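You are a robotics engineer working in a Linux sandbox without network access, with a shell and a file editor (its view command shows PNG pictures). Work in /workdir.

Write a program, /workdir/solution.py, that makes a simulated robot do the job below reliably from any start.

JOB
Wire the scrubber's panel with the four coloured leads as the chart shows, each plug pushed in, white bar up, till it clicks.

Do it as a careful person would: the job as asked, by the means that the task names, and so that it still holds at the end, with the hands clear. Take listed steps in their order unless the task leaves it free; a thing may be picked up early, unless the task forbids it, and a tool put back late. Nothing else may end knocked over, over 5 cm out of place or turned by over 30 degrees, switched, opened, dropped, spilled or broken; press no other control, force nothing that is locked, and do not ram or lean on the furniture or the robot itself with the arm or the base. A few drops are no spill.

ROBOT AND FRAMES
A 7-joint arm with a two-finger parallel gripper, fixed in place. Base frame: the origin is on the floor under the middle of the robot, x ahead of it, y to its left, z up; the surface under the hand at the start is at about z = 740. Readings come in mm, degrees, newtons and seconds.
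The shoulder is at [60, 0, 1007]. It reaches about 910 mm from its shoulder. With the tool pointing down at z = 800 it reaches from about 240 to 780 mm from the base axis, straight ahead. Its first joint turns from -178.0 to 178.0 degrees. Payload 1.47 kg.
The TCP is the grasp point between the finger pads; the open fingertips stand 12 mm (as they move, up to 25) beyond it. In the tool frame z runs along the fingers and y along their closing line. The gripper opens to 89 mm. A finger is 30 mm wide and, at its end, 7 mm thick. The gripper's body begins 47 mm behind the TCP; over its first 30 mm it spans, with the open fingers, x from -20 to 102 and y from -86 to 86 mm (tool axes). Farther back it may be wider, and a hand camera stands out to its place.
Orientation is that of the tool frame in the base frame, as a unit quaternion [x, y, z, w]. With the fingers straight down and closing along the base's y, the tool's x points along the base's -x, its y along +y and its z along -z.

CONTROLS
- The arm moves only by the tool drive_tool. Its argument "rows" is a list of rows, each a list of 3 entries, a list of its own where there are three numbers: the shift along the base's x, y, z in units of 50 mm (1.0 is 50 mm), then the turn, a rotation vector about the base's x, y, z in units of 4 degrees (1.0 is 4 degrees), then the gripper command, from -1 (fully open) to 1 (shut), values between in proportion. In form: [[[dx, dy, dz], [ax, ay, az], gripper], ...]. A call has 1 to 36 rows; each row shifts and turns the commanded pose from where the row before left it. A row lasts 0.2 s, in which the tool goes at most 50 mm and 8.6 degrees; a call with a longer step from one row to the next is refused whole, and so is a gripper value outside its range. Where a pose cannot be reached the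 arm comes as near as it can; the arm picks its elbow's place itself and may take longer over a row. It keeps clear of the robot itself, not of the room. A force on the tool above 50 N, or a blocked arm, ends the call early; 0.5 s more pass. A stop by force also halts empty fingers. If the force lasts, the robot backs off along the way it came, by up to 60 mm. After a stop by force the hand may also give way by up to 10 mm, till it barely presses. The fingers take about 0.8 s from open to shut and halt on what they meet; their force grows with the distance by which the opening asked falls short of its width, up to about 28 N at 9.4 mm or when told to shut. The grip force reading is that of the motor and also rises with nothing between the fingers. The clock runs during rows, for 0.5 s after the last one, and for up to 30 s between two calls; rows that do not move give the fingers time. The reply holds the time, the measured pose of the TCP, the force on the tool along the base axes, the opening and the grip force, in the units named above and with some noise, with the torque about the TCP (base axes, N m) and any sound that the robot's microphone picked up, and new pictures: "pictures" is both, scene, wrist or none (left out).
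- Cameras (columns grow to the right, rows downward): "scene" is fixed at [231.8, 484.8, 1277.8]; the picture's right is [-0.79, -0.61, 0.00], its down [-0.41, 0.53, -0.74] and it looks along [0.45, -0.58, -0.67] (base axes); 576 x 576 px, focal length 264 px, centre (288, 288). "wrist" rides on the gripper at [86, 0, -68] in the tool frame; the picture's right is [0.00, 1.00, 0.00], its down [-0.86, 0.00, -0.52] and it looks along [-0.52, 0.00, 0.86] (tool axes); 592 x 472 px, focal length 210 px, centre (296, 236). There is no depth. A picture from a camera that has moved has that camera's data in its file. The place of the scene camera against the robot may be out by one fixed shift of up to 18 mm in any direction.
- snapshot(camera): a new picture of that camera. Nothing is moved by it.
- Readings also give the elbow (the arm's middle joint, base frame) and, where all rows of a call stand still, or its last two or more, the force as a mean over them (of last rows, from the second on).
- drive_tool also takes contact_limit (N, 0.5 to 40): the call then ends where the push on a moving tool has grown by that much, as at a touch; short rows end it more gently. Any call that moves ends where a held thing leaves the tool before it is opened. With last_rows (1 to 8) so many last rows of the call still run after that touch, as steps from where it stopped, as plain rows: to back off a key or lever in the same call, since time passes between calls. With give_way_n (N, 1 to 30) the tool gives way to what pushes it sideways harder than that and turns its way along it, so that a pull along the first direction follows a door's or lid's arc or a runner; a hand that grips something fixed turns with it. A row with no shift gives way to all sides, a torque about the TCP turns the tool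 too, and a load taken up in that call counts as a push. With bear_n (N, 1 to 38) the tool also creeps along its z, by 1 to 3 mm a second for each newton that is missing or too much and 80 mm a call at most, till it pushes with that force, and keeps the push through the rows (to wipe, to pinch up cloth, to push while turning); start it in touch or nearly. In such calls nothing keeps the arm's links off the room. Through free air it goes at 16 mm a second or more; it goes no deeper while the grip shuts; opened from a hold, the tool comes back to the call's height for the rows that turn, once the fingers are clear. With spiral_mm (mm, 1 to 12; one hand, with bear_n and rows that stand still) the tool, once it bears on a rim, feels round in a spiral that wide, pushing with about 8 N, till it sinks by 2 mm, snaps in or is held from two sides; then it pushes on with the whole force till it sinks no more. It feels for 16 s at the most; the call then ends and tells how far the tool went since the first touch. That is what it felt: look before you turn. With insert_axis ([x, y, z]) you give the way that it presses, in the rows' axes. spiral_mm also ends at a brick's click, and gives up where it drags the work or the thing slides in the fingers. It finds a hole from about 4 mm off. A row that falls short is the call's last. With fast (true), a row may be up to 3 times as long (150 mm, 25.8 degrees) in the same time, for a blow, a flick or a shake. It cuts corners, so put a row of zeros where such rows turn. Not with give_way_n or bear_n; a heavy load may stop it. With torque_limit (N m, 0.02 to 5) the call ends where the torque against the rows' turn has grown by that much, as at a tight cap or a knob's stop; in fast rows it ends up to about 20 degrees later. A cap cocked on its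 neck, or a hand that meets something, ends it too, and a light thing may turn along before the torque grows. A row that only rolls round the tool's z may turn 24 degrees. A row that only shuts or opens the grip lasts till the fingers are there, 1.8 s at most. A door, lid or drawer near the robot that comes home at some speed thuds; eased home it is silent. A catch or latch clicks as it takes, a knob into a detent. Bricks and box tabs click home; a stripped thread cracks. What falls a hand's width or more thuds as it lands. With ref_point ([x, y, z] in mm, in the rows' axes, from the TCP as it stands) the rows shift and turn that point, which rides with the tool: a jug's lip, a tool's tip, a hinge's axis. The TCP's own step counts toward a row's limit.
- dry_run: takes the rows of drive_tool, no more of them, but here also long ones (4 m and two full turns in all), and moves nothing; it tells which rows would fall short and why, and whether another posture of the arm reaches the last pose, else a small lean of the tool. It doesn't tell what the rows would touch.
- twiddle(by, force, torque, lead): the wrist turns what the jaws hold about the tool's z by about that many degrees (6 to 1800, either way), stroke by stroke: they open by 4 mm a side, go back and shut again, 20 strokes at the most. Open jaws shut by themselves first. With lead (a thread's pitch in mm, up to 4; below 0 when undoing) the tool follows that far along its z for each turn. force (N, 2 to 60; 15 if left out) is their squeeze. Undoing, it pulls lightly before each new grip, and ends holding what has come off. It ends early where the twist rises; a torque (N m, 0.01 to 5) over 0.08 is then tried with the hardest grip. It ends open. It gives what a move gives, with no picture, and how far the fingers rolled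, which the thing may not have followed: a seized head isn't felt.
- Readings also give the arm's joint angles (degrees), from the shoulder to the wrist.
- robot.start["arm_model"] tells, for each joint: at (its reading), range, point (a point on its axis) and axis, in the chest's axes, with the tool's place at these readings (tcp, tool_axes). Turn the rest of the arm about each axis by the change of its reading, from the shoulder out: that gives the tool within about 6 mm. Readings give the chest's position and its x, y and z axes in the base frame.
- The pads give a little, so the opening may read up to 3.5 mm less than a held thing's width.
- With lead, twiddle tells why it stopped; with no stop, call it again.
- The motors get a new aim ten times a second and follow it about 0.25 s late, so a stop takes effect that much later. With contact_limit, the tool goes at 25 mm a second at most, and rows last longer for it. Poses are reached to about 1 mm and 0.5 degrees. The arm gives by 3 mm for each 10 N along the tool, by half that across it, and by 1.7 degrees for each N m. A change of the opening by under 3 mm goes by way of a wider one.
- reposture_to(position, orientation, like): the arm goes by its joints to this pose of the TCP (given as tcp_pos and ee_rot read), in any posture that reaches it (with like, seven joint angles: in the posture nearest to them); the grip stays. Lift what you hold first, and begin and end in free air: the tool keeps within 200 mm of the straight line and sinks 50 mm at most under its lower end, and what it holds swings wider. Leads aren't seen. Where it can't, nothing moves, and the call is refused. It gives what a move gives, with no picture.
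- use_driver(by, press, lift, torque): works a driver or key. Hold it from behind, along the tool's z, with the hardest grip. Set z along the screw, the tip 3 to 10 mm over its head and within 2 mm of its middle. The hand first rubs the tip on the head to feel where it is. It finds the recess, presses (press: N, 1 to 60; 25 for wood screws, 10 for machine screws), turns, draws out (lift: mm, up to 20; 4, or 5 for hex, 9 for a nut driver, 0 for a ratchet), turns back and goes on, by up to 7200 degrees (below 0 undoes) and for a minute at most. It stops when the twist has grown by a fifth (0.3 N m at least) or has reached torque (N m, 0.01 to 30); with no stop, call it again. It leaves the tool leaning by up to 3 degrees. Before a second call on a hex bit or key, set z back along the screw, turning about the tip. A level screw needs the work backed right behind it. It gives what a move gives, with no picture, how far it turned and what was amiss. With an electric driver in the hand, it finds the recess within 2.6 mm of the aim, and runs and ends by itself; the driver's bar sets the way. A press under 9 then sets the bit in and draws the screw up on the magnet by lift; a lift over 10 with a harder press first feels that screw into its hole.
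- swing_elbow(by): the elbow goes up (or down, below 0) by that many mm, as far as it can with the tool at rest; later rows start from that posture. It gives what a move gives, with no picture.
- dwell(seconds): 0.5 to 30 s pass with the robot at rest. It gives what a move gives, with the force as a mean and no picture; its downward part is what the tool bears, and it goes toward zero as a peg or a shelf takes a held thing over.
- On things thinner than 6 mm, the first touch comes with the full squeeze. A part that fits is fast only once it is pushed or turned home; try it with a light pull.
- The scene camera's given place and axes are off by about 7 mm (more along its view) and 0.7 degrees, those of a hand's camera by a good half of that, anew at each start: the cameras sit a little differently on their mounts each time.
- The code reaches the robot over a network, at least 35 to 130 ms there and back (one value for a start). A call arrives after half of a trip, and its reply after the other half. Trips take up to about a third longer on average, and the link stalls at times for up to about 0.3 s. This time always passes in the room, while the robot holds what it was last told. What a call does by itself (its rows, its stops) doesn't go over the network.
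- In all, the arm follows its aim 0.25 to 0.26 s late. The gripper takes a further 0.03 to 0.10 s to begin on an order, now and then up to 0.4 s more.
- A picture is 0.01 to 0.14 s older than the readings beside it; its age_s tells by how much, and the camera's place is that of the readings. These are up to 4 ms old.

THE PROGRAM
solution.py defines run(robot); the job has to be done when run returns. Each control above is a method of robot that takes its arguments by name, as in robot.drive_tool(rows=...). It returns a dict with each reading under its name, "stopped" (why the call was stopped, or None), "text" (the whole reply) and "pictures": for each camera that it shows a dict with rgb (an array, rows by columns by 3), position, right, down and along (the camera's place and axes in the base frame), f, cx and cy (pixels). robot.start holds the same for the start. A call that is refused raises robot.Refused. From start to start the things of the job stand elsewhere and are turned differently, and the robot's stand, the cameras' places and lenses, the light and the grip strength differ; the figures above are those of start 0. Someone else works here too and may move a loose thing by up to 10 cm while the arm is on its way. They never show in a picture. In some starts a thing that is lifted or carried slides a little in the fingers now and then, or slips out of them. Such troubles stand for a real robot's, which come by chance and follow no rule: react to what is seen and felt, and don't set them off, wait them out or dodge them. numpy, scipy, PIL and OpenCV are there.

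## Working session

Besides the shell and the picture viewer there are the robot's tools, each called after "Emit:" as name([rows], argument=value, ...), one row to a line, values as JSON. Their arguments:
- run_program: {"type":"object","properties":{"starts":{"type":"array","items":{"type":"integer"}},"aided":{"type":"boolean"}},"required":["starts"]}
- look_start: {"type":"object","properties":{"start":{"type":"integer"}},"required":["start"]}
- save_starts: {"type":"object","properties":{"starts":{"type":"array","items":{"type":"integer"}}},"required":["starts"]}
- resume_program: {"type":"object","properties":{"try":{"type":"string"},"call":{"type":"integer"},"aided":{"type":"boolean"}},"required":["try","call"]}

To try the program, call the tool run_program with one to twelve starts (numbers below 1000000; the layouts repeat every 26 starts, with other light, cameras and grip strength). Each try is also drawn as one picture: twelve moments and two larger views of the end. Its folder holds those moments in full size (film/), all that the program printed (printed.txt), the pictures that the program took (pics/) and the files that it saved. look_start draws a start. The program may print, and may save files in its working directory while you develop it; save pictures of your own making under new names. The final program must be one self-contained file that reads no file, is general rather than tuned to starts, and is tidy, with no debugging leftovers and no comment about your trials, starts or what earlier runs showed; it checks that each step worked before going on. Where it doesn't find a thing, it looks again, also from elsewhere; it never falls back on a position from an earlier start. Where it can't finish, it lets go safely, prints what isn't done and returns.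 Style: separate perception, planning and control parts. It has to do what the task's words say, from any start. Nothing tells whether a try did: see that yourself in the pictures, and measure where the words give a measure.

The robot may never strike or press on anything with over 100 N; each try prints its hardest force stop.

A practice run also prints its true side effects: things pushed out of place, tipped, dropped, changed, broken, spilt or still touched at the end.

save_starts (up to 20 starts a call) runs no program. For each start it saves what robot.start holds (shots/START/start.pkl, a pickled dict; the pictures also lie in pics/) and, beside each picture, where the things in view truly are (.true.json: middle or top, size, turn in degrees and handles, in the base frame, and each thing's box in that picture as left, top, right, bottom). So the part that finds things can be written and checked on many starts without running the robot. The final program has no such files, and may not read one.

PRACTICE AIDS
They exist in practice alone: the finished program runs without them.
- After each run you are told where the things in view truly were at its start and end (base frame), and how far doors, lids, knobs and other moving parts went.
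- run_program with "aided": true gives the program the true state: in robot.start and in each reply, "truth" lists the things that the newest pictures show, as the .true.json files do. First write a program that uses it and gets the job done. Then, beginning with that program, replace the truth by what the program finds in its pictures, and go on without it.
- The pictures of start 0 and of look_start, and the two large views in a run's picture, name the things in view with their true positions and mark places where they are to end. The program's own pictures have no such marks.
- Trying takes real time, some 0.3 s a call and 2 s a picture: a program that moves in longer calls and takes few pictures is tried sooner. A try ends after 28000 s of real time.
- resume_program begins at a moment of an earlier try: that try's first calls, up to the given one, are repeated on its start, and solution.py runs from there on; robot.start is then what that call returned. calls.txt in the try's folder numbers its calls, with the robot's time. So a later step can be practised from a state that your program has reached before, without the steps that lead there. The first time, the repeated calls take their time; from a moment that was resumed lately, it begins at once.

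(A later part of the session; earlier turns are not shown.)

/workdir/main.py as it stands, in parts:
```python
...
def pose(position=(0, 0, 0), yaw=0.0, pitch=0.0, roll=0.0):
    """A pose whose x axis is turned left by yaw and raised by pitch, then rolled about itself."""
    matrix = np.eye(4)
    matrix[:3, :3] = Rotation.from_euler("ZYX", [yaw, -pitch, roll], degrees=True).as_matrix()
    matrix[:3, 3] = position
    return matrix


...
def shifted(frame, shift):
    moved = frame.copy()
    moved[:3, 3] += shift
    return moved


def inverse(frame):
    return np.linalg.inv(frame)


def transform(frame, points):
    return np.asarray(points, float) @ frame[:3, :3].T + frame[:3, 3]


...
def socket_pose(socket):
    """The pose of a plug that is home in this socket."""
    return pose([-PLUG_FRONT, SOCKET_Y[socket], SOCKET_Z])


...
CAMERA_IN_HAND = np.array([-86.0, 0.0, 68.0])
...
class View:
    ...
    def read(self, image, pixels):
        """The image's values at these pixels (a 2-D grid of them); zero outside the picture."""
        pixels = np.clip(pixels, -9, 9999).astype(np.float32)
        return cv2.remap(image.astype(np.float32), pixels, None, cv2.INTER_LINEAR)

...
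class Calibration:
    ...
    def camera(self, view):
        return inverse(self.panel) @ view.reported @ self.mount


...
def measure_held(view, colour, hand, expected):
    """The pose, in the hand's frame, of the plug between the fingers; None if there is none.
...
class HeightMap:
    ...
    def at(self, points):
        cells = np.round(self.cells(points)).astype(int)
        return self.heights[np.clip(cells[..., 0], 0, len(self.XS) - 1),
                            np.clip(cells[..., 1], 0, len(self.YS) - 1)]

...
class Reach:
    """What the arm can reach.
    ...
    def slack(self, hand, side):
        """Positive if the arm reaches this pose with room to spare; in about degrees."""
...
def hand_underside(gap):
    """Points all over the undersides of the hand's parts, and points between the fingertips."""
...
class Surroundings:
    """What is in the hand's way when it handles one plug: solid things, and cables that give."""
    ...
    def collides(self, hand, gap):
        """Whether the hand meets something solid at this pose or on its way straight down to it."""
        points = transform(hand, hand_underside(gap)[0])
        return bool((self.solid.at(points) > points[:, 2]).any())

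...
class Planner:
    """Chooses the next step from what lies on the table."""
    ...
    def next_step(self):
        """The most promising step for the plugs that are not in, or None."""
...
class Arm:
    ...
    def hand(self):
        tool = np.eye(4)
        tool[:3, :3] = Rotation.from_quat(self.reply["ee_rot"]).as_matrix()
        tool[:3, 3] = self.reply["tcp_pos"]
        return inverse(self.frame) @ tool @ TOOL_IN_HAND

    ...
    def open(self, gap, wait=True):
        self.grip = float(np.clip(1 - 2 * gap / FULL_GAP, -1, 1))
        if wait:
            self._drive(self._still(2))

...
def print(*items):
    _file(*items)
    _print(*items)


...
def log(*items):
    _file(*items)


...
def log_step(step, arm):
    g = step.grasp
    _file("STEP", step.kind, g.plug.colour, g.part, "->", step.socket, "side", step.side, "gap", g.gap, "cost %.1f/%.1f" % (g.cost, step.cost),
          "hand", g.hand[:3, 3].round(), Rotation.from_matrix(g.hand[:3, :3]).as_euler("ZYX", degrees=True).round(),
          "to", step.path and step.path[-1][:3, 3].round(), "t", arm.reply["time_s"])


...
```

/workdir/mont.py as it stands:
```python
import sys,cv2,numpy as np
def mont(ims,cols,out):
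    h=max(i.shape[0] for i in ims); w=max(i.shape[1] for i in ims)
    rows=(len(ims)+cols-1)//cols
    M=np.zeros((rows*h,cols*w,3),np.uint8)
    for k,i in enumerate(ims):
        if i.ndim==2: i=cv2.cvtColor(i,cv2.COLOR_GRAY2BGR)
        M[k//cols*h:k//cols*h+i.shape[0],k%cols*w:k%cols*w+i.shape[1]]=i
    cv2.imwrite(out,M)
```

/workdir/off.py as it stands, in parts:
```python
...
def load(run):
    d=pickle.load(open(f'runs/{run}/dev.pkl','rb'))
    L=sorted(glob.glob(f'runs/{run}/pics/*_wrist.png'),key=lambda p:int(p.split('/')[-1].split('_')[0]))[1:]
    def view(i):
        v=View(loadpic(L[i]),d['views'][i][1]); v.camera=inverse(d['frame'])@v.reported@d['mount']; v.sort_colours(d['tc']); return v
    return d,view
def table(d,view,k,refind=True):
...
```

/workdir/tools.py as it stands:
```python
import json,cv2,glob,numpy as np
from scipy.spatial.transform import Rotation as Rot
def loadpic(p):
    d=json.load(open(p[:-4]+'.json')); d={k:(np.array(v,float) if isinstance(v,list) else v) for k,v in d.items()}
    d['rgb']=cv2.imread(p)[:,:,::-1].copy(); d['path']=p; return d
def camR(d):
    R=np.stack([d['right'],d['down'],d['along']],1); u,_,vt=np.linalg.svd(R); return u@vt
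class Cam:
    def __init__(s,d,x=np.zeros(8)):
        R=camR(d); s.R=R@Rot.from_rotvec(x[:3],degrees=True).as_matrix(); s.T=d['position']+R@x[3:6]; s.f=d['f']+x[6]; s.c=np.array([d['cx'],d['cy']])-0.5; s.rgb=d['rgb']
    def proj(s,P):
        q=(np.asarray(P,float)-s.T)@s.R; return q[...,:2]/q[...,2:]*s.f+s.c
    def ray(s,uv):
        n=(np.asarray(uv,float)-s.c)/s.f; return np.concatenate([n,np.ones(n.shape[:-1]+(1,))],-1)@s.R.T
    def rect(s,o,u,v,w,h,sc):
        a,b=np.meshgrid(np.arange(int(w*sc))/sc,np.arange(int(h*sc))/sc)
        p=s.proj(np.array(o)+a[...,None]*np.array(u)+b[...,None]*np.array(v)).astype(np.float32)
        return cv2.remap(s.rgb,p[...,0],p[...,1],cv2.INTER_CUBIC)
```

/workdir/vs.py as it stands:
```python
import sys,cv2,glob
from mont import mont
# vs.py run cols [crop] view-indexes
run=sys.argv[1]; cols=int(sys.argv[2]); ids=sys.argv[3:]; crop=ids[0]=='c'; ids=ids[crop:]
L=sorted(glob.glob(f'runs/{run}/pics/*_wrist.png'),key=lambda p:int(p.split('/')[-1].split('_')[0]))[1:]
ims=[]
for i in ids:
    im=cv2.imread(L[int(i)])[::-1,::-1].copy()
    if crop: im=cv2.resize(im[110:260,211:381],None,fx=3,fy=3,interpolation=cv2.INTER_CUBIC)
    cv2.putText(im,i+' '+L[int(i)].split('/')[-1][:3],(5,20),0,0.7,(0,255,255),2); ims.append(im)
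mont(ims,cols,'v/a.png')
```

Emit:
run_program(starts=[48,39,66,51,55,38,37,27,47,30,50,28])

```text
start 48: the program ran to its end; ended at 780 s after 373 calls; force stops 0; side effects: none; picture: runs/020_start48/film.png
truly, at the start (base frame, mm): red lead middle [328.0, 281.0, 743.0]; red plug middle [324.0, 407.0, 748.0], turned -108.0 degrees; red plug middle [420.0, 368.0, 748.0], turned -110.0 degrees; blue lead middle [167.0, 442.0, 743.0]; blue plug middle [217.0, 558.0, 748.0], turned -137.0 degrees; blue plug middle [287.0, 482.0, 748.0], turned -133.0 degrees; yellow lead middle [547.0, 108.0, 743.0]; yellow plug middle [578.0, 231.0, 748.0], turned -134.0 degrees; yellow plug middle [660.0, 166.0, 748.0], turned -130.0 degrees; green lead middle [409.0, 182.0, 743.0]; green plug middle [450.0, 297.0, 748.0], turned -131.0 degrees; green plug middle [519.0, 241.0, 748.0], turned -135.0 degrees
truly, at the end (base frame, mm): red lead middle [290.0, 441.0, 763.0]; red plug middle [263.0, 602.0, 780.0], turned -63.0 degrees; red plug middle [450.0, 415.0, 779.0], turned 50.0 degrees; blue lead middle [337.0, 382.0, 760.0]; blue plug middle [334.0, 532.0, 780.0], turned -137.0 degrees; blue plug middle [486.0, 380.0, 780.0], turned 129.0 degrees; yellow lead middle [441.0, 289.0, 765.0]; yellow plug middle [415.0, 450.0, 780.0], turned 133.0 degrees; yellow plug middle [603.0, 263.0, 780.0], turned -60.0 degrees; green lead middle [525.0, 194.0, 760.0]; green plug middle [521.0, 344.0, 780.0], turned -143.0 degrees; green plug middle [673.0, 192.0, 780.0], turned -141.0 degrees
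Setback with a red plug: the arm fell short
All eight plugs are home.

start 39: the program ran to its end; ended at 768 s after 351 calls; force stops 0; side effects: none; picture: runs/020_start39/film.png
truly, at the start (base frame, mm): red lead middle [411.0, 180.0, 745.0]; red plug middle [433.0, 302.0, 748.0], turned -93.0 degrees; red plug middle [521.0, 246.0, 748.0], turned 66.0 degrees; blue lead middle [201.0, 336.0, 743.0]; blue plug middle [175.0, 460.0, 748.0], turned -101.0 degrees; blue plug middle [277.0, 437.0, 748.0], turned -98.0 degrees; yellow lead middle [691.0, 29.0, 743.0]; yellow plug middle [677.0, 155.0, 748.0], turned -113.0 degrees; yellow plug middle [776.0, 122.0, 748.0], turned -126.0 degrees; green lead middle [422.0, 175.0, 743.0]; green plug middle [494.0, 299.0, 748.0], turned 81.0 degrees; green plug middle [545.0, 166.0, 748.0], turned -161.0 degrees
truly, at the end (base frame, mm): red lead middle [335.0, 400.0, 764.0]; red plug middle [299.0, 567.0, 780.0], turned -104.0 degrees; red plug middle [486.0, 379.0, 781.0], turned -145.0 degrees; blue lead middle [363.0, 364.0, 764.0]; blue plug middle [369.0, 496.0, 780.0], turned -132.0 degrees; blue plug middle [521.0, 344.0, 781.0], turned -138.0 degrees; yellow lead middle [486.0, 248.0, 763.0]; yellow plug middle [451.0, 415.0, 780.0], turned -129.0 degrees; yellow plug middle [638.0, 228.0, 780.0], turned 158.0 degrees; green lead middle [547.0, 189.0, 763.0]; green plug middle [556.0, 309.0, 780.0], turned -44.0 degrees; green plug middle [708.0, 157.0, 781.0], turned -147.0 degrees
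All eight plugs are home.

start 66: the program ran to its end; ended at 981 s after 494 calls; force stops 0; side effects: none; picture: runs/020_start66/film.png
truly, at the start (base frame, mm): red lead middle [429.0, -158.0, 743.0]; red plug middle [538.0, -93.0, 748.0], turned -170.0 degrees; red plug middle [550.0, -196.0, 748.0], turned -169.0 degrees; blue lead middle [468.0, 188.0, 743.0]; blue plug middle [594.0, 191.0, 748.0], turned 157.0 degrees; blue plug middle [554.0, 95.0, 748.0], turned 162.0 degrees; yellow lead middle [315.0, -410.0, 743.0]; yellow plug middle [440.0, -391.0, 748.0], turned 138.0 degrees; green lead middle [385.0, -321.0, 743.0]; green plug middle [488.0, -275.0, 748.0], turned 4.0 degrees; green plug middle [508.0, -377.0, 748.0], turned -32.0 degrees; wiring chart middle [869.0, -200.0, 910.0], turned -90.0 degrees
truly, at the end (base frame, mm): red lead middle [467.0, -44.0, 765.0]; red plug middle [562.0, 90.0, 781.0], turned 175.0 degrees; red plug middle [562.0, -175.0, 780.0], turned -121.0 degrees; blue lead middle [458.0, -116.0, 760.0]; blue plug middle [562.0, -10.0, 780.0], turned 164.0 degrees; blue plug middle [562.0, -225.0, 781.0], turned -179.0 degrees; yellow lead middle [466.0, -262.0, 765.0]; yellow plug middle [562.0, -125.0, 781.0], turned -176.0 degrees; green lead middle [469.0, -358.0, 767.0]; green plug middle [561.0, -275.0, 782.0], turned -179.0 degrees
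Setback with a green plug: the plug would not go in
All eight plugs are home.

start 51: the program ran to its end; ended at 619 s after 308 calls; force stops 1, the hardest at 50 N; side effects: none; picture: runs/020_start51/film.png
truly, at the start (base frame, mm): red lead middle [452.0, 287.0, 743.0]; red plug middle [522.0, 390.0, 748.0], turned -124.0 degrees; red plug middle [578.0, 302.0, 748.0], turned -136.0 degrees; blue lead middle [334.0, 407.0, 743.0]; blue plug middle [388.0, 521.0, 748.0], turned -140.0 degrees; blue plug middle [456.0, 442.0, 748.0], turned -135.0 degrees; yellow lead middle [472.0, 56.0, 742.0]; yellow plug middle [562.0, 139.0, 749.0], turned -162.0 degrees; yellow plug middle [599.0, 49.0, 748.0], turned -169.0 degrees; green lead middle [481.0, 179.0, 745.0]; green plug middle [498.0, 310.0, 749.0], turned -120.0 degrees; green plug middle [594.0, 236.0, 748.0], turned -115.0 degrees
truly, at the end (base frame, mm): red lead middle [371.0, 435.0, 767.0]; red plug middle [334.0, 602.0, 780.0], turned -144.0 degrees; red plug middle [521.0, 415.0, 781.0], turned -147.0 degrees; blue lead middle [398.0, 399.0, 763.0]; blue plug middle [404.0, 532.0, 780.0], turned -176.0 degrees; blue plug middle [556.0, 380.0, 781.0], turned -140.0 degrees; yellow lead middle [511.0, 289.0, 769.0]; yellow plug middle [486.0, 450.0, 781.0], turned -134.0 degrees; yellow plug middle [673.0, 263.0, 780.0], turned 173.0 degrees; green lead middle [594.0, 195.0, 761.0]; green plug middle [592.0, 344.0, 781.0], turned -103.0 degrees; green plug middle [744.0, 192.0, 781.0], turned -145.0 degrees
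Setback with a green plug: the arm was stopped: stopped in row 2: the force on the tool passed its limit at 50 N (the readings are from after the stop); the commanded pose is now the measured one
All eight plugs are home.

start 55: the program ran to its end; ended at 625 s after 305 calls; force stops 0; side effects: none; picture: runs/020_start55/film.png
truly, at the start (base frame, mm): red lead middle [322.0, 334.0, 743.0]; red plug middle [415.0, 421.0, 748.0], turned -158.0 degrees; red plug middle [448.0, 322.0, 748.0], turned -157.0 degrees; blue lead middle [232.0, 449.0, 743.0]; blue plug middle [290.0, 561.0, 748.0], turned -142.0 degrees; blue plug middle [355.0, 479.0, 748.0], turned -137.0 degrees; yellow lead middle [522.0, 184.0, 745.0]; yellow plug middle [612.0, 270.0, 748.0], turned -116.0 degrees; yellow plug middle [650.0, 173.0, 748.0], turned 74.0 degrees; green lead middle [420.0, 205.0, 743.0]; green plug middle [519.0, 283.0, 748.0], turned -165.0 degrees; green plug middle [544.0, 182.0, 748.0], turned -170.0 degrees
truly, at the end (base frame, mm): red lead middle [397.0, 406.0, 763.0]; red plug middle [369.0, 567.0, 781.0], turned -122.0 degrees; red plug middle [556.0, 379.0, 780.0], turned -118.0 degrees; blue lead middle [443.0, 347.0, 762.0]; blue plug middle [440.0, 496.0, 781.0], turned -129.0 degrees; blue plug middle [592.0, 344.0, 781.0], turned -152.0 degrees; yellow lead middle [547.0, 254.0, 765.0]; yellow plug middle [521.0, 415.0, 781.0], turned -134.0 degrees; yellow plug middle [708.0, 227.0, 781.0], turned -157.0 degrees; green lead middle [629.0, 160.0, 763.0]; green plug middle [627.0, 309.0, 781.0], turned -138.0 degrees; green plug middle [779.0, 157.0, 781.0], turned -164.0 degrees
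Setback: the arm was stopped: stopped in row 6: the held thing left the tool; the commanded pose is now the measured one
All eight plugs are home.

start 38: the program ran to its end; ended at 658 s after 318 calls; force stops 0; side effects: none; picture: runs/020_start38/film.png
truly, at the start (base frame, mm): red lead middle [390.0, 304.0, 743.0]; red plug middle [453.0, 414.0, 748.0], turned -135.0 degrees; red plug middle [502.0, 344.0, 748.0], turned -134.0 degrees; blue lead middle [187.0, 324.0, 741.0]; blue plug middle [246.0, 436.0, 748.0], turned -154.0 degrees; blue plug middle [310.0, 353.0, 748.0], turned -138.0 degrees; yellow lead middle [621.0, -32.0, 743.0]; yellow plug middle [620.0, 95.0, 748.0], turned -123.0 degrees; yellow plug middle [715.0, 53.0, 748.0], turned -112.0 degrees; green lead middle [487.0, 239.0, 743.0]; green plug middle [582.0, 321.0, 748.0], turned -157.0 degrees; green plug middle [612.0, 221.0, 748.0], turned -169.0 degrees
truly, at the end (base frame, mm): red lead middle [397.0, 407.0, 760.0]; red plug middle [369.0, 567.0, 780.0], turned -88.0 degrees; red plug middle [556.0, 380.0, 780.0], turned 163.0 degrees; blue lead middle [442.0, 346.0, 764.0]; blue plug middle [440.0, 496.0, 780.0], turned -159.0 degrees; blue plug middle [592.0, 344.0, 781.0], turned -117.0 degrees; yellow lead middle [547.0, 254.0, 765.0]; yellow plug middle [521.0, 415.0, 781.0], turned -121.0 degrees; yellow plug middle [708.0, 228.0, 781.0], turned -152.0 degrees; green lead middle [629.0, 160.0, 761.0]; green plug middle [627.0, 309.0, 781.0], turned -122.0 degrees; green plug middle [779.0, 157.0, 781.0], turned -170.0 degrees
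All eight plugs are home.

start 37: the program ran to its end; ended at 695 s after 335 calls; force stops 0; side effects: none; picture: runs/020_start37/film.png
truly, at the start (base frame, mm): red lead middle [427.0, -80.0, 743.0]; red plug middle [505.0, 19.0, 748.0], turned -151.0 degrees; red plug middle [554.0, -73.0, 748.0], turned -144.0 degrees; blue lead middle [314.0, 154.0, 743.0]; blue plug middle [436.0, 186.0, 748.0], turned 157.0 degrees; blue plug middle [418.0, 83.0, 748.0], turned -180.0 degrees; yellow lead middle [417.0, -388.0, 743.0]; yellow plug middle [537.0, -347.0, 748.0], turned 169.0 degrees; yellow plug middle [527.0, -450.0, 748.0], turned 173.0 degrees; green lead middle [327.0, -104.0, 744.0]; green plug middle [437.0, -42.0, 748.0], turned -176.0 degrees; green plug middle [445.0, -153.0, 748.0], turned -175.0 degrees; wiring chart middle [859.0, -110.0, 910.0], turned -91.0 degrees
truly, at the end (base frame, mm): red lead middle [467.0, 56.0, 766.0]; red plug middle [562.0, 190.0, 780.0], turned -178.0 degrees; red plug middle [562.0, -75.0, 781.0], turned -180.0 degrees; blue lead middle [458.0, -18.0, 761.0]; blue plug middle [562.0, 90.0, 780.0], turned -96.0 degrees; blue plug middle [562.0, -125.0, 780.0], turned 134.0 degrees; yellow lead middle [467.0, -158.0, 764.0]; yellow plug middle [562.0, -25.0, 780.0], turned 159.0 degrees; green lead middle [458.0, -282.0, 761.0]; green plug middle [562.0, -175.0, 781.0], turned -168.0 degrees
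All eight plugs are home.

start 27: the program ran to its end; ended at 646 s after 344 calls; force stops 0; side effects: none; picture: runs/020_start27/film.png
truly, at the start (base frame, mm): red lead middle [401.0, -151.0, 743.0]; red plug middle [478.0, -52.0, 748.0], turned -149.0 degrees; red plug middle [527.0, -143.0, 748.0], turned -148.0 degrees; blue lead middle [330.0, 94.0, 743.0]; blue plug middle [456.0, 99.0, 748.0], turned 158.0 degrees; blue plug middle [417.0, 3.0, 748.0], turned 164.0 degrees; yellow lead middle [413.0, -511.0, 743.0]; yellow plug middle [531.0, -465.0, 748.0], turned 172.0 degrees; yellow plug middle [525.0, -569.0, 748.0], turned 175.0 degrees; green lead middle [395.0, -369.0, 743.0]; green plug middle [487.0, -283.0, 748.0], turned -159.0 degrees; green plug middle [521.0, -381.0, 748.0], turned -163.0 degrees
truly, at the end (base frame, mm): red lead middle [469.0, -42.0, 761.0]; red plug middle [562.0, 90.0, 780.0], turned 179.0 degrees; red plug middle [562.0, -175.0, 780.0], turned 149.0 degrees; blue lead middle [458.0, -117.0, 761.0]; blue plug middle [562.0, -10.0, 781.0], turned 169.0 degrees; blue plug middle [562.0, -225.0, 780.0], turned 116.0 degrees; yellow lead middle [466.0, -258.0, 767.0]; yellow plug middle [562.0, -125.0, 780.0], turned 165.0 degrees; yellow plug middle [562.0, -390.0, 781.0], turned 165.0 degrees; green lead middle [458.0, -382.0, 761.0]; green plug middle [562.0, -275.0, 781.0], turned 170.0 degrees; green plug middle [562.0, -490.0, 781.0], turned 160.0 degrees
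All eight plugs are home.

start 47: the program ran to its end; ended at 741 s after 336 calls; force stops 0; side effects: none; picture: runs/020_start47/film.png
truly, at the start (base frame, mm): red lead middle [390.0, 220.0, 743.0]; red plug middle [466.0, 321.0, 748.0], turned -148.0 degrees; red plug middle [516.0, 230.0, 748.0], turned -147.0 degrees; blue lead middle [314.0, 354.0, 743.0]; blue plug middle [351.0, 475.0, 748.0], turned -131.0 degrees; blue plug middle [429.0, 407.0, 748.0], turned -126.0 degrees; yellow lead middle [844.0, -92.0, 743.0]; yellow plug middle [808.0, 29.0, 748.0], turned -103.0 degrees; yellow plug middle [911.0, 15.0, 748.0], turned -99.0 degrees; green lead middle [544.0, 110.0, 743.0]; green plug middle [590.0, 228.0, 748.0], turned -134.0 degrees; green plug middle [663.0, 153.0, 748.0], turned -138.0 degrees
truly, at the end (base frame, mm): red lead middle [433.0, 300.0, 761.0]; red plug middle [405.0, 461.0, 780.0], turned -131.0 degrees; red plug middle [592.0, 273.0, 781.0], turned -100.0 degrees; blue lead middle [478.0, 241.0, 761.0]; blue plug middle [475.0, 390.0, 781.0], turned -147.0 degrees; blue plug middle [627.0, 238.0, 780.0], turned -164.0 degrees; yellow lead middle [582.0, 148.0, 764.0]; yellow plug middle [556.0, 309.0, 780.0], turned -136.0 degrees; green lead middle [665.0, 53.0, 763.0]; green plug middle [663.0, 203.0, 780.0], turned -131.0 degrees
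All eight plugs are home.

start 30: the program ran to its end; ended at 769 s after 363 calls; force stops 0; side effects: none; picture: runs/020_start30/film.png
truly, at the start (base frame, mm): red lead middle [451.0, 167.0, 745.0]; red plug middle [425.0, 290.0, 748.0], turned -48.0 degrees; red plug middle [527.0, 269.0, 748.0], turned -114.0 degrees; blue lead middle [359.0, 333.0, 743.0]; blue plug middle [424.0, 432.0, 748.0], turned 40.0 degrees; blue plug middle [491.0, 353.0, 748.0], turned 13.0 degrees; yellow lead middle [523.0, -54.0, 742.0]; yellow plug middle [578.0, 60.0, 748.0], turned -166.0 degrees; yellow plug middle [645.0, -20.0, 748.0], turned -140.0 degrees; green lead middle [503.0, 102.0, 745.0]; green plug middle [573.0, 207.0, 749.0], turned -150.0 degrees; green plug middle [630.0, 118.0, 748.0], turned -168.0 degrees
truly, at the end (base frame, mm): red lead middle [437.0, 298.0, 762.0]; red plug middle [405.0, 460.0, 780.0], turned -56.0 degrees; red plug middle [592.0, 274.0, 780.0], turned 158.0 degrees; blue lead middle [472.0, 249.0, 760.0]; blue plug middle [475.0, 390.0, 781.0], turned -131.0 degrees; blue plug middle [627.0, 238.0, 780.0], turned -147.0 degrees; yellow lead middle [583.0, 148.0, 761.0]; yellow plug middle [557.0, 309.0, 780.0], turned -46.0 degrees; yellow plug middle [744.0, 122.0, 780.0], turned 177.0 degrees; green lead middle [665.0, 53.0, 762.0]; green plug middle [662.0, 203.0, 781.0], turned -126.0 degrees; green plug middle [814.0, 51.0, 781.0], turned -179.0 degrees
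All eight plugs are home.

start 50: the program ran to its end; ended at 816 s after 399 calls; force stops 0; side effects: none; picture: runs/020_start50/film.png
truly, at the start (base frame, mm): red lead middle [412.0, -18.0, 743.0]; red plug middle [537.0, -2.0, 748.0], turned 154.0 degrees; red plug middle [506.0, -102.0, 748.0], turned 166.0 degrees; blue lead middle [329.0, 42.0, 745.0]; blue plug middle [404.0, 143.0, 748.0], turned -131.0 degrees; blue plug middle [455.0, 52.0, 748.0], turned -149.0 degrees; yellow lead middle [334.0, -325.0, 745.0]; yellow plug middle [428.0, -241.0, 748.0], turned -59.0 degrees; yellow plug middle [459.0, -340.0, 748.0], turned -162.0 degrees; green lead middle [406.0, -330.0, 743.0]; green plug middle [515.0, -265.0, 748.0], turned -172.0 degrees; green plug middle [525.0, -369.0, 748.0], turned 152.0 degrees
truly, at the end (base frame, mm): red lead middle [467.0, 6.0, 767.0]; red plug middle [562.0, 140.0, 781.0], turned -177.0 degrees; red plug middle [562.0, -125.0, 781.0], turned 179.0 degrees; blue lead middle [458.0, -67.0, 760.0]; blue plug middle [562.0, 40.0, 780.0], turned 134.0 degrees; blue plug middle [562.0, -175.0, 780.0], turned -163.0 degrees; yellow lead middle [466.0, -208.0, 765.0]; yellow plug middle [562.0, -75.0, 780.0], turned 157.0 degrees; yellow plug middle [562.0, -340.0, 781.0], turned -159.0 degrees; green lead middle [458.0, -332.0, 760.0]; green plug middle [562.0, -225.0, 780.0], turned 70.0 degrees; green plug middle [562.0, -440.0, 781.0], turned 147.0 degrees
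Setback with a red plug: the arm was stopped: stopped in row 7: the held thing left the tool; the commanded pose is now the measured one
Setback with a red plug: the plug has slid too far in the fingers
Setback with a red plug: the plug has slid too far in the fingers
All eight plugs are home.

start 28: the program ran to its end; ended at 957 s after 436 calls; force stops 0; side effects: none; picture: runs/020_start28/film.png
truly, at the start (base frame, mm): red lead middle [314.0, 355.0, 743.0]; red plug middle [314.0, 482.0, 748.0], turned -112.0 degrees; red plug middle [409.0, 439.0, 748.0], turned -114.0 degrees; blue lead middle [171.0, 505.0, 743.0]; blue plug middle [182.0, 631.0, 748.0], turned -119.0 degrees; blue plug middle [273.0, 580.0, 748.0], turned -115.0 degrees; yellow lead middle [550.0, 144.0, 743.0]; yellow plug middle [648.0, 225.0, 748.0], turned -170.0 degrees; yellow plug middle [675.0, 124.0, 748.0], turned -166.0 degrees; green lead middle [393.0, 348.0, 745.0]; green plug middle [495.0, 422.0, 748.0], turned -128.0 degrees; green plug middle [515.0, 320.0, 748.0], turned -30.0 degrees
truly, at the end (base frame, mm): red lead middle [330.0, 473.0, 765.0]; red plug middle [298.0, 637.0, 781.0], turned -118.0 degrees; red plug middle [486.0, 450.0, 780.0], turned -131.0 degrees; blue lead middle [371.0, 418.0, 760.0]; blue plug middle [369.0, 567.0, 780.0], turned -37.0 degrees; blue plug middle [521.0, 415.0, 780.0], turned -175.0 degrees; yellow lead middle [477.0, 325.0, 762.0]; yellow plug middle [450.0, 485.0, 781.0], turned -134.0 degrees; yellow plug middle [637.0, 298.0, 781.0], turned -141.0 degrees; green lead middle [559.0, 231.0, 760.0]; green plug middle [557.0, 380.0, 780.0], turned -46.0 degrees; green plug middle [708.0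, 228.0, 780.0], turned 135.0 degrees
All eight plugs are home.
```

```bash
cd /workdir && for s in 51 48 55; do echo "=== $s"; grep -v "^      socket\|option" runs/020_start$s/log.txt | grep -B14 -A9 "^Setback" | cut -c1-190; done
```

```text
=== 51
      t 251.4  heard snap stop stopped in row 4: it sank and bears again, or is held from two sides; the commanded pose i [-0.8, -0.5, 0.4]
   pushed [-2.   0.5  1.2] snap 1 [12, 55, 4, 64, 0, 58, 149]
SURVEY 3 views 27 to 30 t 265.0 seated [0, 1, 7] home [0, 1, 7]
   plug red [-109.1  -20.8    8.3] yaw -65.6 pitch 0.0 roll 0.0 match 0.87
   plug yellow [-179.  -196.2    7.8] yaw -32.8 pitch 0.0 roll 0.0 match 0.84
   plug yellow [-217.1 -288.9    7.9] yaw -26.2 pitch 0.0 roll 0.0 match 0.82
   plug green [-114.4   40.7    9.8] yaw 75.1 pitch 0.0 roll 0.0 match 0.84
   plug blue [-39.1  90.6   8.3] yaw -8.7 pitch 0.0 roll 0.0 match 0.88
STEP insert green body -> 5 side 1 gap 36.0 cost 3.1/3.1 hand [-116.   35.   32.] [75.  0.  0.] to [-38. -75.  63.] t 265.0
   close green [-113.3   40.4    9.8] yaw 74.4 pitch 0.0 roll 0.0 match 0.88
   down [ 0.7 -1.  -0.5]
   gap 22.6 27.9 held [  6.3   0.  -22.3] [64, 28, -22, 117, 17, 38, 90]
      t 286.1  heard None stop stopped in row 2: the force on the tool passed its limit at 50 N (the readings are from af [-0.8, 0.5, -0.1]
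      t 288.0  heard None stop stopped in row 2: the force on the tool changed by as much as was asked; the commanded pos [-0.4, -0.1, 0.1]
Setback with a green plug: the arm was stopped: stopped in row 2: the force on the tool passed its limit at 50 N (the readings are from after the stop); the commanded pose is now the measure
SURVEY 4 views 32 to 35 t 302.8 seated [0, 1, 7] home [0, 1, 7]
   plug red [-103.7    0.8    8.2] yaw -68.2 pitch 0.0 roll 0.0 match 0.90
   plug yellow [-179.1 -196.     8. ] yaw -32.8 pitch 0.0 roll 0.0 match 0.84
   plug yellow [-217.1 -288.9    8. ] yaw -26.2 pitch 0.0 roll 0.0 match 0.82
   plug green [-114.9   40.1   17.9] yaw 79.0 pitch -0.1 roll -6.0 match 0.89
   plug blue [-39.1  90.7   8.1] yaw -8.2 pitch 0.0 roll 0.0 match 0.87
STEP insert green body -> 5 side 1 gap 36.0 cost 2.6/7.4 hand [-119.   32.   42.] [80. -8. -6.] to [-42. -75.  64.] t 302.8
   close green [-113.5   39.5   18.1] yaw 79.2 pitch -0.1 roll -6.0 match 0.89
   down [-1.1  1.7 -0.5]
=== 48
   touched [-8.6 -0.4 -0.3]
      t 377.5  heard snap stop stopped in row 4: it sank and bears again, or is held from two sides; the commanded pose i [1.6, 0.4, -0.2]
   pushed [-0.4 -0.4  0.6] snap 1 [76, 37, -29, 98, 22, 54, 172]
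   wind wrist 1 was 1 [135, 40, -67, 98, 39, 70, 175]
   wind wrist 1 was 1 [130, 21, -92, 125, 25, 58, 159]
SURVEY 5 views 42 to 46 t 409.3 seated [1, 2, 3, 4, 5] home [1, 2, 3, 4, 5]
   plug red [-108.6  110.4    8. ] yaw 18.2 pitch 0.0 roll 0.0 match 0.85
   plug yellow [ -80.1 -197.1    9.3] yaw -48.4 pitch 0.0 roll 0.0 match 0.79
   plug green [ -84.2 -149.     8.1] yaw -7.1 pitch 0.0 roll 0.0 match 0.89
STEP insert red body -> 0 side -1 gap 36.0 cost 0.0/0.5 hand [-114.  109.   26.] [18.  0.  0.] to [-38. 290.  59.] t 409.3
   wind wrist -1 was 1 [3, 21, 5, 98, -2, 60, 144]
   close red [-108.6  110.4    8. ] yaw 18.2 pitch 0.0 roll 0.0 match 0.90
   down [-0.7  0.5 -0.2]
   gap 22.0 21.4 held [  6.    0.  -17.5] [168, -65, -102, 121, -73, 68, -141]
Setback with a red plug: the arm fell short
   wind wrist -1 was -1 [163, -75, -85, 121, -74, 86, -139]
SURVEY 6 views 48 to 52 t 477.0 seated [1, 2, 3, 4, 5] home [1, 2, 3, 4, 5]
   plug red [-105.4  114.4    8.2] yaw 22.4 pitch 0.0 roll 0.0 match 0.85
   plug yellow [ -80.9 -192.     9.1] yaw -53.2 pitch -7.4 roll 3.8 match 0.81
   plug green [ -84.1 -148.9    8. ] yaw -7.3 pitch 0.0 roll 0.0 match 0.87
STEP insert red body -> 0 side -1 gap 36.0 cost 0.0/4.0 hand [-110.  112.   26.] [22.  0.  0.] to [-38. 290.  59.] t 477.0
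   close red [-105.3  114.5    8.2] yaw 22.5 pitch 0.0 roll 0.0 match 0.88
   down [-0.1 -0.1 -0.4]
   gap 22.0 20.9 held [  5.6   0.  -17.3] [-3, 44, 63, 122, -55, 49, -153]
=== 55
   touched [-10.3   0.1   0.2]
      t 378.8  heard snap stop stopped in row 4: it sank and bears again, or is held from two sides; the commanded pose i [0.6, -0.5, 0.9]
   pushed [-1.6 -0.3  1.5] snap 1 [72, 51, -43, 83, 35, 65, 157]
SURVEY 5 views 43 to 46 t 393.4 seated [0, 2, 3, 4, 7] home [0, 2, 3, 4, 7]
   plug yellow [-140.8 -221.8    7.7] yaw -68.2 pitch 0.0 roll 0.0 match 0.83
   plug green [-97.4 -27.1   7.5] yaw 60.9 pitch 0.0 roll 0.0 match 0.80
   plug blue [-94.8 203.3   8.4] yaw 57.3 pitch 0.0 roll 0.0 match 0.86
      remedy yellow 6 ('lay', 'body', 13.5)
STEP lay yellow body -> None side -1 gap 36.0 cost 2.3/18.1 hand [-143. -217.   26.] [-68.   0.   0.] to [ -75. -189.   28.] t 393.4
   wind wrist -1 was 1 [36, 59, -49, 49, 40, 85, 136]
   close yellow [-141.5 -221.7    7.7] yaw -68.3 pitch 0.0 roll 0.0 match 0.86
   down [ 0.6 -1.4  0.1]
   gap 21.7 26.7 held [  5.1   0.  -19.6] [19, 37, -8, 99, 7, 44, -150]
      t 443.2  heard None stop stopped in row 6: the held thing left the tool; the commanded pose is now the measured one [0.8, -0.9, 0.8]
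Setback: the arm was stopped: stopped in row 6: the held thing left the tool; the commanded pose is now the measured one
SURVEY 6 views 48 to 54 t 463.5 seated [0, 2, 3, 4, 7] home [0, 2, 3, 4, 7]
   plug yellow [ -69.7 -189.7    7.9] yaw -48.3 pitch 0.0 roll 0.0 match 0.85
   plug green [-95.2 -49.1   8.5] yaw 55.4 pitch 0.0 roll 0.0 match 0.85
   plug blue [-95.  203.2   8.9] yaw 58.2 pitch 0.0 roll 0.0 match 0.85
STEP insert yellow body -> 6 side 1 gap 36.0 cost 0.8/5.5 hand [ -76. -183.   28.] [-48.  -8.   0.] to [ -42. -190.   61.] t 463.5
   wind wrist 1 was -1 [51, 58, 50, 52, -40, 84, -136]
   close yellow [ -70.2 -189.9    7.9] yaw -48.2 pitch 0.0 roll 0.0 match 0.80
   down [-0.6 -1.1  0.5]
   gap 21.6 27.1 held [  5.3   0.  -22.1] [60, 57, -54, 93, 54, 51, 172]
```

```bash
cd /workdir && for s in 66 50; do echo "=== $s"; grep -v "^      socket\|option" runs/020_start$s/log.txt | grep -B24 -A7 "^Setback" | cut -c1-150; done
```

```text
=== 66
SURVEY 9 views 64 to 66 t 595.6 seated [0, 1, 2, 3, 4, 6, 7] home [0, 1, 2, 3, 4, 6, 7]
   plug green [-176.3   44.9    9.6] yaw 101.2 pitch 0.0 roll 0.0 match 0.87
STEP insert green body -> 5 side 1 gap 31.0 cost 9.9/9.9 hand [-174.   32.   33.] [101.  -8.   0.] to [-46. -75.  64.] t 595.6
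   close green [-176.3   44.9    9.6] yaw 99.8 pitch 0.0 roll 0.0 match 0.86
   down [-0.2 -1.3 -0.6]
   gap 22.2 28.4 held [  9.7   0.  -24.2] [75, -33, -107, 140, -40, 42, 79]
   in hand: off [-0.9 -1.7  3.4] pitch -1.2
   at [-16.9  -0.2  -0.1] held [ 11.   -1.7 -22.9]
      t 628.7  heard None stop stopped in row 8: the force on the tool changed by as much as was asked; the commanded pos [-1.3, -0.3, 0.1]
   touched [-11.4  -0.4   0.7]
      t 638.5  heard None stop stopped in row 4: it sank and bears again, or is held from two sides; the commanded pose i [-1.1, -0.4, -0.6]
   pushed [-5.4 -0.8  5. ] snap 0 [111, -34, -137, 110, -31, 43, 170]
   in hand: off [-1.4  0.5  1.3] pitch -1.6
   at [-16.3  -0.9   0.4] held [ 11.3  -1.3 -23.3]
      t 645.6  heard None stop stopped in row 7: the force on the tool changed by as much as was asked; the commanded pos [-1.0, -0.3, -0.2]
   touched [-10.9  -1.2  -1.1]
   pushed [-11.6  11.4  -1.8] snap 0 [107, -34, -134, 114, -29, 39, 169]
   in hand: off [-1.2  0.1  1.1] pitch -1.4
   at [-17.1   0.2   1.2] held [ 11.2  -1.2 -23.3]
      t 663.7  heard None stop stopped in row 7: the force on the tool changed by as much as was asked; the commanded pos [-1.0, -0.2, -0.5]
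   touched [-11.    0.1   0.8]
      t 670.8  heard None stop stopped in row 4: it sank and bears again, or is held from two sides; the commanded pose i [-0.8, 0.2, -0.2]
   pushed [-3.6 -0.3  4.5] snap 0 [111, -37, -136, 106, -31, 48, 169]
      t 679.2  heard None stop stopped in row 14: the force on the tool changed by as much as was asked; the commanded po [0.4, -0.1, 0.8]
Setback with a green plug: the plug would not go in
SURVEY 10 views 71 to 73 t 690.8 seated [0, 1, 2, 3, 4, 6, 7] home [0, 1, 2, 3, 4, 6, 7]
   plug green [-18.5 -59.    8.2] yaw 4.0 pitch 0.0 roll 0.0 match 0.79
      remedy green 5 ('drag', 'cable', 7.1)
STEP drag green cable -> None side 1 gap 22.0 cost 3.5/14.3 hand [-83. -59.  26.] [-11.   0.   0.] to [-120.  -84.   27.] t 690.8
   down [ 0.2 -0.8  1.2]
   gap 3.7 27.5 held [ 63.    0.  -17.2] [121, -28, -152, 120, -22, 36, 176]
SURVEY 11 views 74 to 76 t 720.4 seated [0, 1, 2, 3, 4, 6, 7] home [0, 1, 2, 3, 4, 6, 7]
=== 50
panel rough [ 570.9 -152.3  740. ] 0.06633437440142596 0.6683596342182676
panel rough [ 575.4 -153.1  740. ] 0.36842490034689934 0.8399642699208048
   wind wrist 1 was 1 [-142, -34, 96, 118, 49, 68, 67]
panel [ 574.09 -148.48  739.97] -0.02 mount [ 1.59  0.14 -0.71] [ 0.02  0.15 -0.13] agreement 0.99
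wiring ('red', 'blue', 'yellow', 'red', 'blue', 'green', 'yellow', 'green')
   wind wrist 1 was 1 [-146, -35, 108, 106, 36, 67, 130]
SURVEY 0 views 6 to 11 t 61.5 seated [] home []
   plug red [-38.2 148.    8.5] yaw -16.6 pitch 0.0 roll 0.0 match 0.86
   plug red [-68.9  48.8   8.4] yaw -16.9 pitch 0.0 roll 0.0 match 0.86
   plug yellow [-147.   -90.4    8.6] yaw 17.7 pitch 0.0 roll 0.0 match 0.85
   plug yellow [-115.5 -189.5    9. ] yaw 18.9 pitch 0.0 roll 0.0 match 0.83
   plug green [ -59.9 -114.9    8.3] yaw 6.8 pitch 0.0 roll 0.0 match 0.88
   plug green [ -49.9 -218.4    8.2] yaw 7.2 pitch 0.0 roll 0.0 match 0.88
   plug blue [-171.2  293.2    8.2] yaw 29.8 pitch 0.0 roll 0.0 match 0.88
   plug blue [-120.3  202.3    8.3] yaw 29.3 pitch 0.0 roll 0.0 match 0.86
STEP insert red body -> 0 side 1 gap 36.0 cost 0.0/0.4 hand [-44. 150.  26.] [-17.   0.   0.] to [-38. 290.  59.] t 61.5
   close red [-38.2 148.1   8.5] yaw -16.7 pitch 0.0 roll 0.0 match 0.84
   down [-0.2 -1.1  0.9]
   gap 22.1 27.4 held [  5.3   0.  -19. ] [59, 39, -60, 125, 50, 45, 162]
      t 99.1  heard None stop stopped in row 7: the held thing left the tool; the commanded pose is now the measured one [-0.5, 0.7, -0.6]
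Setback with a red plug: the arm was stopped: stopped in row 7: the held thing left the tool; the commanded pose is now the measured one
SURVEY 1 views 13 to 17 t 117.5 seated [] home []
   plug red [-69.   48.8   8.4] yaw -16.6 pitch 0.0 roll 0.0 match 0.86
   plug red [-30.2 136.2   8.3] yaw -20.2 pitch 0.0 roll 0.0 match 0.83
   plug yellow [-147.3  -90.5    8.4] yaw 17.8 pitch 0.0 roll 0.0 match 0.86
   plug yellow [-115.8 -189.9    8.7] yaw 18.3 pitch 0.0 roll 0.0 match 0.85
   plug green [ -59.9 -115.     8. ] yaw 6.8 pitch 0.0 roll 0.0 match 0.89
   plug green [ -50.2 -218.5    8. ] yaw 7.2 pitch 0.0 roll 0.0 match 0.88
--
STEP insert blue body -> 4 side 1 gap 36.0 cost 0.2/0.2 hand [-123.  202.   26.] [28.  0.  0.] to [-38. -25.  59.] t 117.5
   close blue [-118.9  204.5    8.5] yaw 27.8 pitch 0.0 roll 0.0 match 0.88
   down [-1.1 -1.2  1.1]
   gap 22.1 27.8 held [  4.8   0.  -18.4] [82, 32, -70, 141, 51, 40, 124]
   in hand: off [ 2.6  1.9 -3. ] pitch -2.9
   at [-17.   -0.7   0.6] held [  4.6   1.9 -18.7]
      t 162.2  heard None stop stopped in row 9: the force on the tool changed by as much as was asked; the commanded pos [0.0, 0.9, -0.2]
   touched [-7.8  0.1 -0.1]
      t 172.3  heard snap stop stopped in row 4: it sank and bears again, or is held from two sides; the commanded pose i [-0.8, 0.2, -0.1]
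   pushed [-0.4  0.4  0.6] snap 1 [34, 46, -62, 109, 46, 58, 131]
SURVEY 2 views 20 to 24 t 191.7 seated [4] home [4]
   plug red [-42.8  36.5   8.2] yaw -7.6 pitch 0.0 roll 0.0 match 0.86
   plug red [-25.9 136.    8.2] yaw -14.5 pitch 0.0 roll 0.0 match 0.82
   plug yellow [-146.9  -90.5    8.6] yaw 17.9 pitch 0.0 roll 0.0 match 0.87
   plug yellow [-115.5 -189.8    8.9] yaw 18.3 pitch 0.0 roll 0.0 match 0.87
   plug green [ -59.7 -114.9    8.3] yaw 6.9 pitch 0.0 roll 0.0 match 0.88
   plug green [ -50.  -218.4    8.2] yaw 7.1 pitch 0.0 roll 0.0 match 0.88
   plug blue [-183.3  240.1    8.7] yaw 71.0 pitch 0.0 roll 0.0 match 0.85
STEP insert red body -> 3 side 1 gap 36.0 cost 0.0/0.0 hand [-48.  37.  26.] [-8.  0.  0.] to [-39.  25.  59.] t 191.7
   close red [-42.5  36.3   8.2] yaw -7.6 pitch 0.0 roll 0.0 match 0.86
   down [ 0.2 -1.5  1.5]
   gap 22.0 27.8 held [  5.5   0.  -17.7] [48, 46, -65, 122, 57, 52, 136]
   in hand: off [ 1.3  1.8 -6. ] pitch 9.2
      t 229.1  heard None stop stopped in row 13: the force on the tool changed by as much as was asked; the commanded po [-0.6, 0.8, 1.5]
Setback with a red plug: the plug has slid too far in the fingers
SURVEY 3 views 27 to 31 t 248.6 seated [4] home [4]
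   plug red [-46.3  22.9   8.3] yaw -0.9 pitch 0.0 roll 0.0 match 0.87
   plug red [-21.7 134.7   8.3] yaw -1.2 pitch 0.0 roll 0.0 match 0.81
   plug yellow [-115.5 -189.8    8.8] yaw 18.3 pitch 0.0 roll 0.0 match 0.87
   plug yellow [-147.   -90.4    8.4] yaw 17.7 pitch 0.0 roll 0.0 match 0.87
   plug green [ -59.7 -114.9    8.1] yaw 6.9 pitch 0.0 roll 0.0 match 0.89
   plug green [ -49.9 -218.5    8.1] yaw 7.2 pitch 0.0 roll 0.0 match 0.88
--
   down [-1.5  0.6  0. ]
   gap 4.0 28.7 held [ 75.    0.  -17.6] [65, 37, -69, 136, 55, 44, 155]
SURVEY 10 views 70 to 72 t 622.5 seated [0, 1, 2, 4, 5, 6, 7] home [0, 1, 2, 4, 5, 6, 7]
   plug red [-76.   31.7   8.5] yaw -52.8 pitch 0.0 roll 0.0 match 0.88
      remedy red 3 ('drag', 'cable', 21.8)
STEP drag red cable -> None side -1 gap 22.0 cost 3.0/23.1 hand [-108.   74.   25.] [-48.   0.   0.] to [-135.  110.   26.] t 622.5
   wind wrist -1 was 1 [60, 22, -96, 127, 26, 58, 129]
   down [-0.2 -0.4 -0.2]
   gap 3.9 28.1 held [ 52.5   0.  -16.6] [2, 12, -11, 141, 5, 27, -146]
SURVEY 11 views 73 to 75 t 665.3 seated [0, 1, 2, 4, 5, 6, 7] home [0, 1, 2, 4, 5, 6, 7]
   plug red [-98.1  70.6   9.4] yaw -49.9 pitch 0.0 roll 0.0 match 0.87
      remedy red 3 ('drag', 'body', 4.6)
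STEP drag red body -> None side -1 gap 36.0 cost 0.2/12.8 hand [-102.   75.   27.] [-50.   0.   0.] to [-110.  119.   28.] t 665.3
   close red [-97.8  70.5   9.4] yaw -49.1 pitch 0.0 roll 0.0 match 0.85
   down [1.  0.2 0.2]
   gap 21.9 28.4 held [  5.    0.  -17.8] [101, -34, -113, 136, -51, 41, -105]
SURVEY 12 views 77 to 79 t 699.9 seated [0, 1, 2, 4, 5, 6, 7] home [0, 1, 2, 4, 5, 6, 7]
   plug red [-104.9  116.2    9.9] yaw -46.4 pitch -7.7 roll 0.9 match 0.88
STEP insert red body -> 3 side -1 gap 36.0 cost 0.0/0.0 hand [-106.  118.   29.] [-46.   8.   0.] to [-38.  25.  59.] t 699.9
   close red [-104.1  115.9    9.8] yaw -46.1 pitch -7.7 roll 0.9 match 0.85
   down [-0.2  1.2 -1. ]
   gap 21.7 27.5 held [  5.2   0.  -17.6] [105, -37, -113, 134, -42, 46, -109]
   in hand: off [ 2.1  2.  -2.4] pitch -5.6
      t 737.6  heard None stop stopped in row 13: the force on the tool changed by as much as was asked; the commanded po [-0.6, 0.4, 0.3]
Setback with a red plug: the plug has slid too far in the fingers
SURVEY 13 views 82 to 84 t 749.2 seated [0, 1, 2, 4, 5, 6, 7] home [0, 1, 2, 4, 5, 6, 7]
   plug red [-75.4 106.4   9.3] yaw -17.7 pitch -5.7 roll 2.2 match 0.89
STEP insert red body -> 3 side -1 gap 36.0 cost 0.0/0.0 hand [-81. 108.  27.] [-18.   0.   0.] to [-40.  25.  57.] t 749.2
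   close red [-74.9 106.2   9.2] yaw -17.8 pitch -5.7 roll 2.2 match 0.88
   down [ 1.  -0.5  0.4]
   gap 21.8 28.0 held [  4.5   0.  -17.2] [106, -40, -112, 132, -56, 46, -128]
   in hand: off [ 0.6  1.8 -0.7] pitch -6.8
```

```bash
cd /workdir && export OMP_NUM_THREADS=1 && cat > h3.py <<'E'
from off import *
d,view=load('020_start50')
S,T=table(d,view,12,refind=False)
R=Reach(d['frame'],-1); print(R.shoulder)
st=Planner(R,T,d['wiring'],[]).next_step()
class A: reply={'time_s':0}
log_step(st,A); g=st.grasp; print(g.held.round(2))
v=view(81); hand=v.camera@inverse(d['mount'])@inverse(pose(CAMERA_IN_HAND) @ np.array([[0, 0.857, 0.515, 0], [1, 0, 0, 0], [0, 0.515, -0.857, 0], [0, 0, 0, 1]])); print(hand.round(2))
held=measure_held(v,'red',hand,g.held); print(held.round(2))
entered = shifted(socket_pose(3), [-4, 0, 0]) @ inverse(held); ar=Surroundings(T,g.plug)
print(ar.collides(entered,22.0),R.slack(entered,-1))
p=transform(entered,hand_underside(22.0)[0]); m=ar.solid.at(p)>p[:,2]; print(p[m].round(),ar.solid.at(p)[m])
E
python3 h3.py; python3 - <<'E'
import re,glob
rows=[]
for f in sorted(glob.glob('runs/01[46]_*/log.txt')+glob.glob('runs/020_*/log.txt')+glob.glob('runs/014_*/printed.txt')):
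    T=open(f).read().split('STEP ')
    for t in T[1:]:
        if not t.startswith('insert'): continue
        t=t.split('SURVEY')[0]
        m=re.search(r'gap ([\d.]+) ([\d.]+) held \[\s*(\S+)\s+\S+\s+(\S+?)\s*\]',t)
        if not m: continue
        n=len(re.findall('   pushed',t)); ok='snap 1' in t
        rows.append((float(m.group(4)),float(m.group(3)),n,ok,f[5:17]))
import numpy as np
for lo,hi in ((-30,-24),(-24,-23),(-23,-22),(-22,-21),(-21,-19),(-19,-10)):
    r=[x for x in rows if lo<=x[0]<hi and x[2]]
    print(lo,hi,len(r),'first',sum(x[2]==1 and x[3] for x in r),'later',sum(x[2]>1 and x[3] for x in r),'fail',sum(not x[3] for x in r))
print([x for x in rows if x[2]>1 or (x[2] and not x[3])])
E
python3 vs.py 020_start51 3 28 29 31 33 34 36
```

```text
[-514.14017195  148.29592902  267.02665768]
      option red 3 regret 0.0 cover 0.0 burden 0.0 0.0
STEP insert red body -> 3 side -1 gap 36.0 cost 0.0/0.0 hand [-106.  118.   29.] [-46.   8.   0.] to [-38.  25.  59.] t 0
[[  1.     0.     0.     4.58]
 [ -0.     1.    -0.     0.  ]
 [ -0.     0.     1.   -18.84]
 [  0.     0.     0.     1.  ]]
[[  0.99   0.     0.13 -37.83]
 [ -0.     1.    -0.    27.27]
 [ -0.13   0.     0.99  60.83]
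 [  0.     0.     0.     1.  ]]
   in hand: off [ 3.2  0.8 -0.1] pitch 4.0
[[  1.     0.     0.     6.01]
 [ -0.     1.    -0.     0.85]
 [ -0.     0.     1.   -17.32]
 [  0.     0.     0.     1.  ]]
False 19.318526371704152
[] []
-30 -24 13 first 11 later 0 fail 2
-24 -23 9 first 8 later 0 fail 1
-23 -22 12 first 12 later 0 fail 0
-22 -21 23 first 23 later 0 fail 0
-21 -19 42 first 42 later 0 fail 0
-19 -10 191 first 189 later 2 fail 0
[(-26.1, 5.9, 1, False, '014_start12/'), (-23.5, 4.6, 1, False, '014_start8/p'), (-17.2, 4.5, 2, True, '020_start50/'), (-24.2, 9.7, 3, False, '020_start66/'), (-17.2, 7.0, 3, True, '020_start66/')]
```

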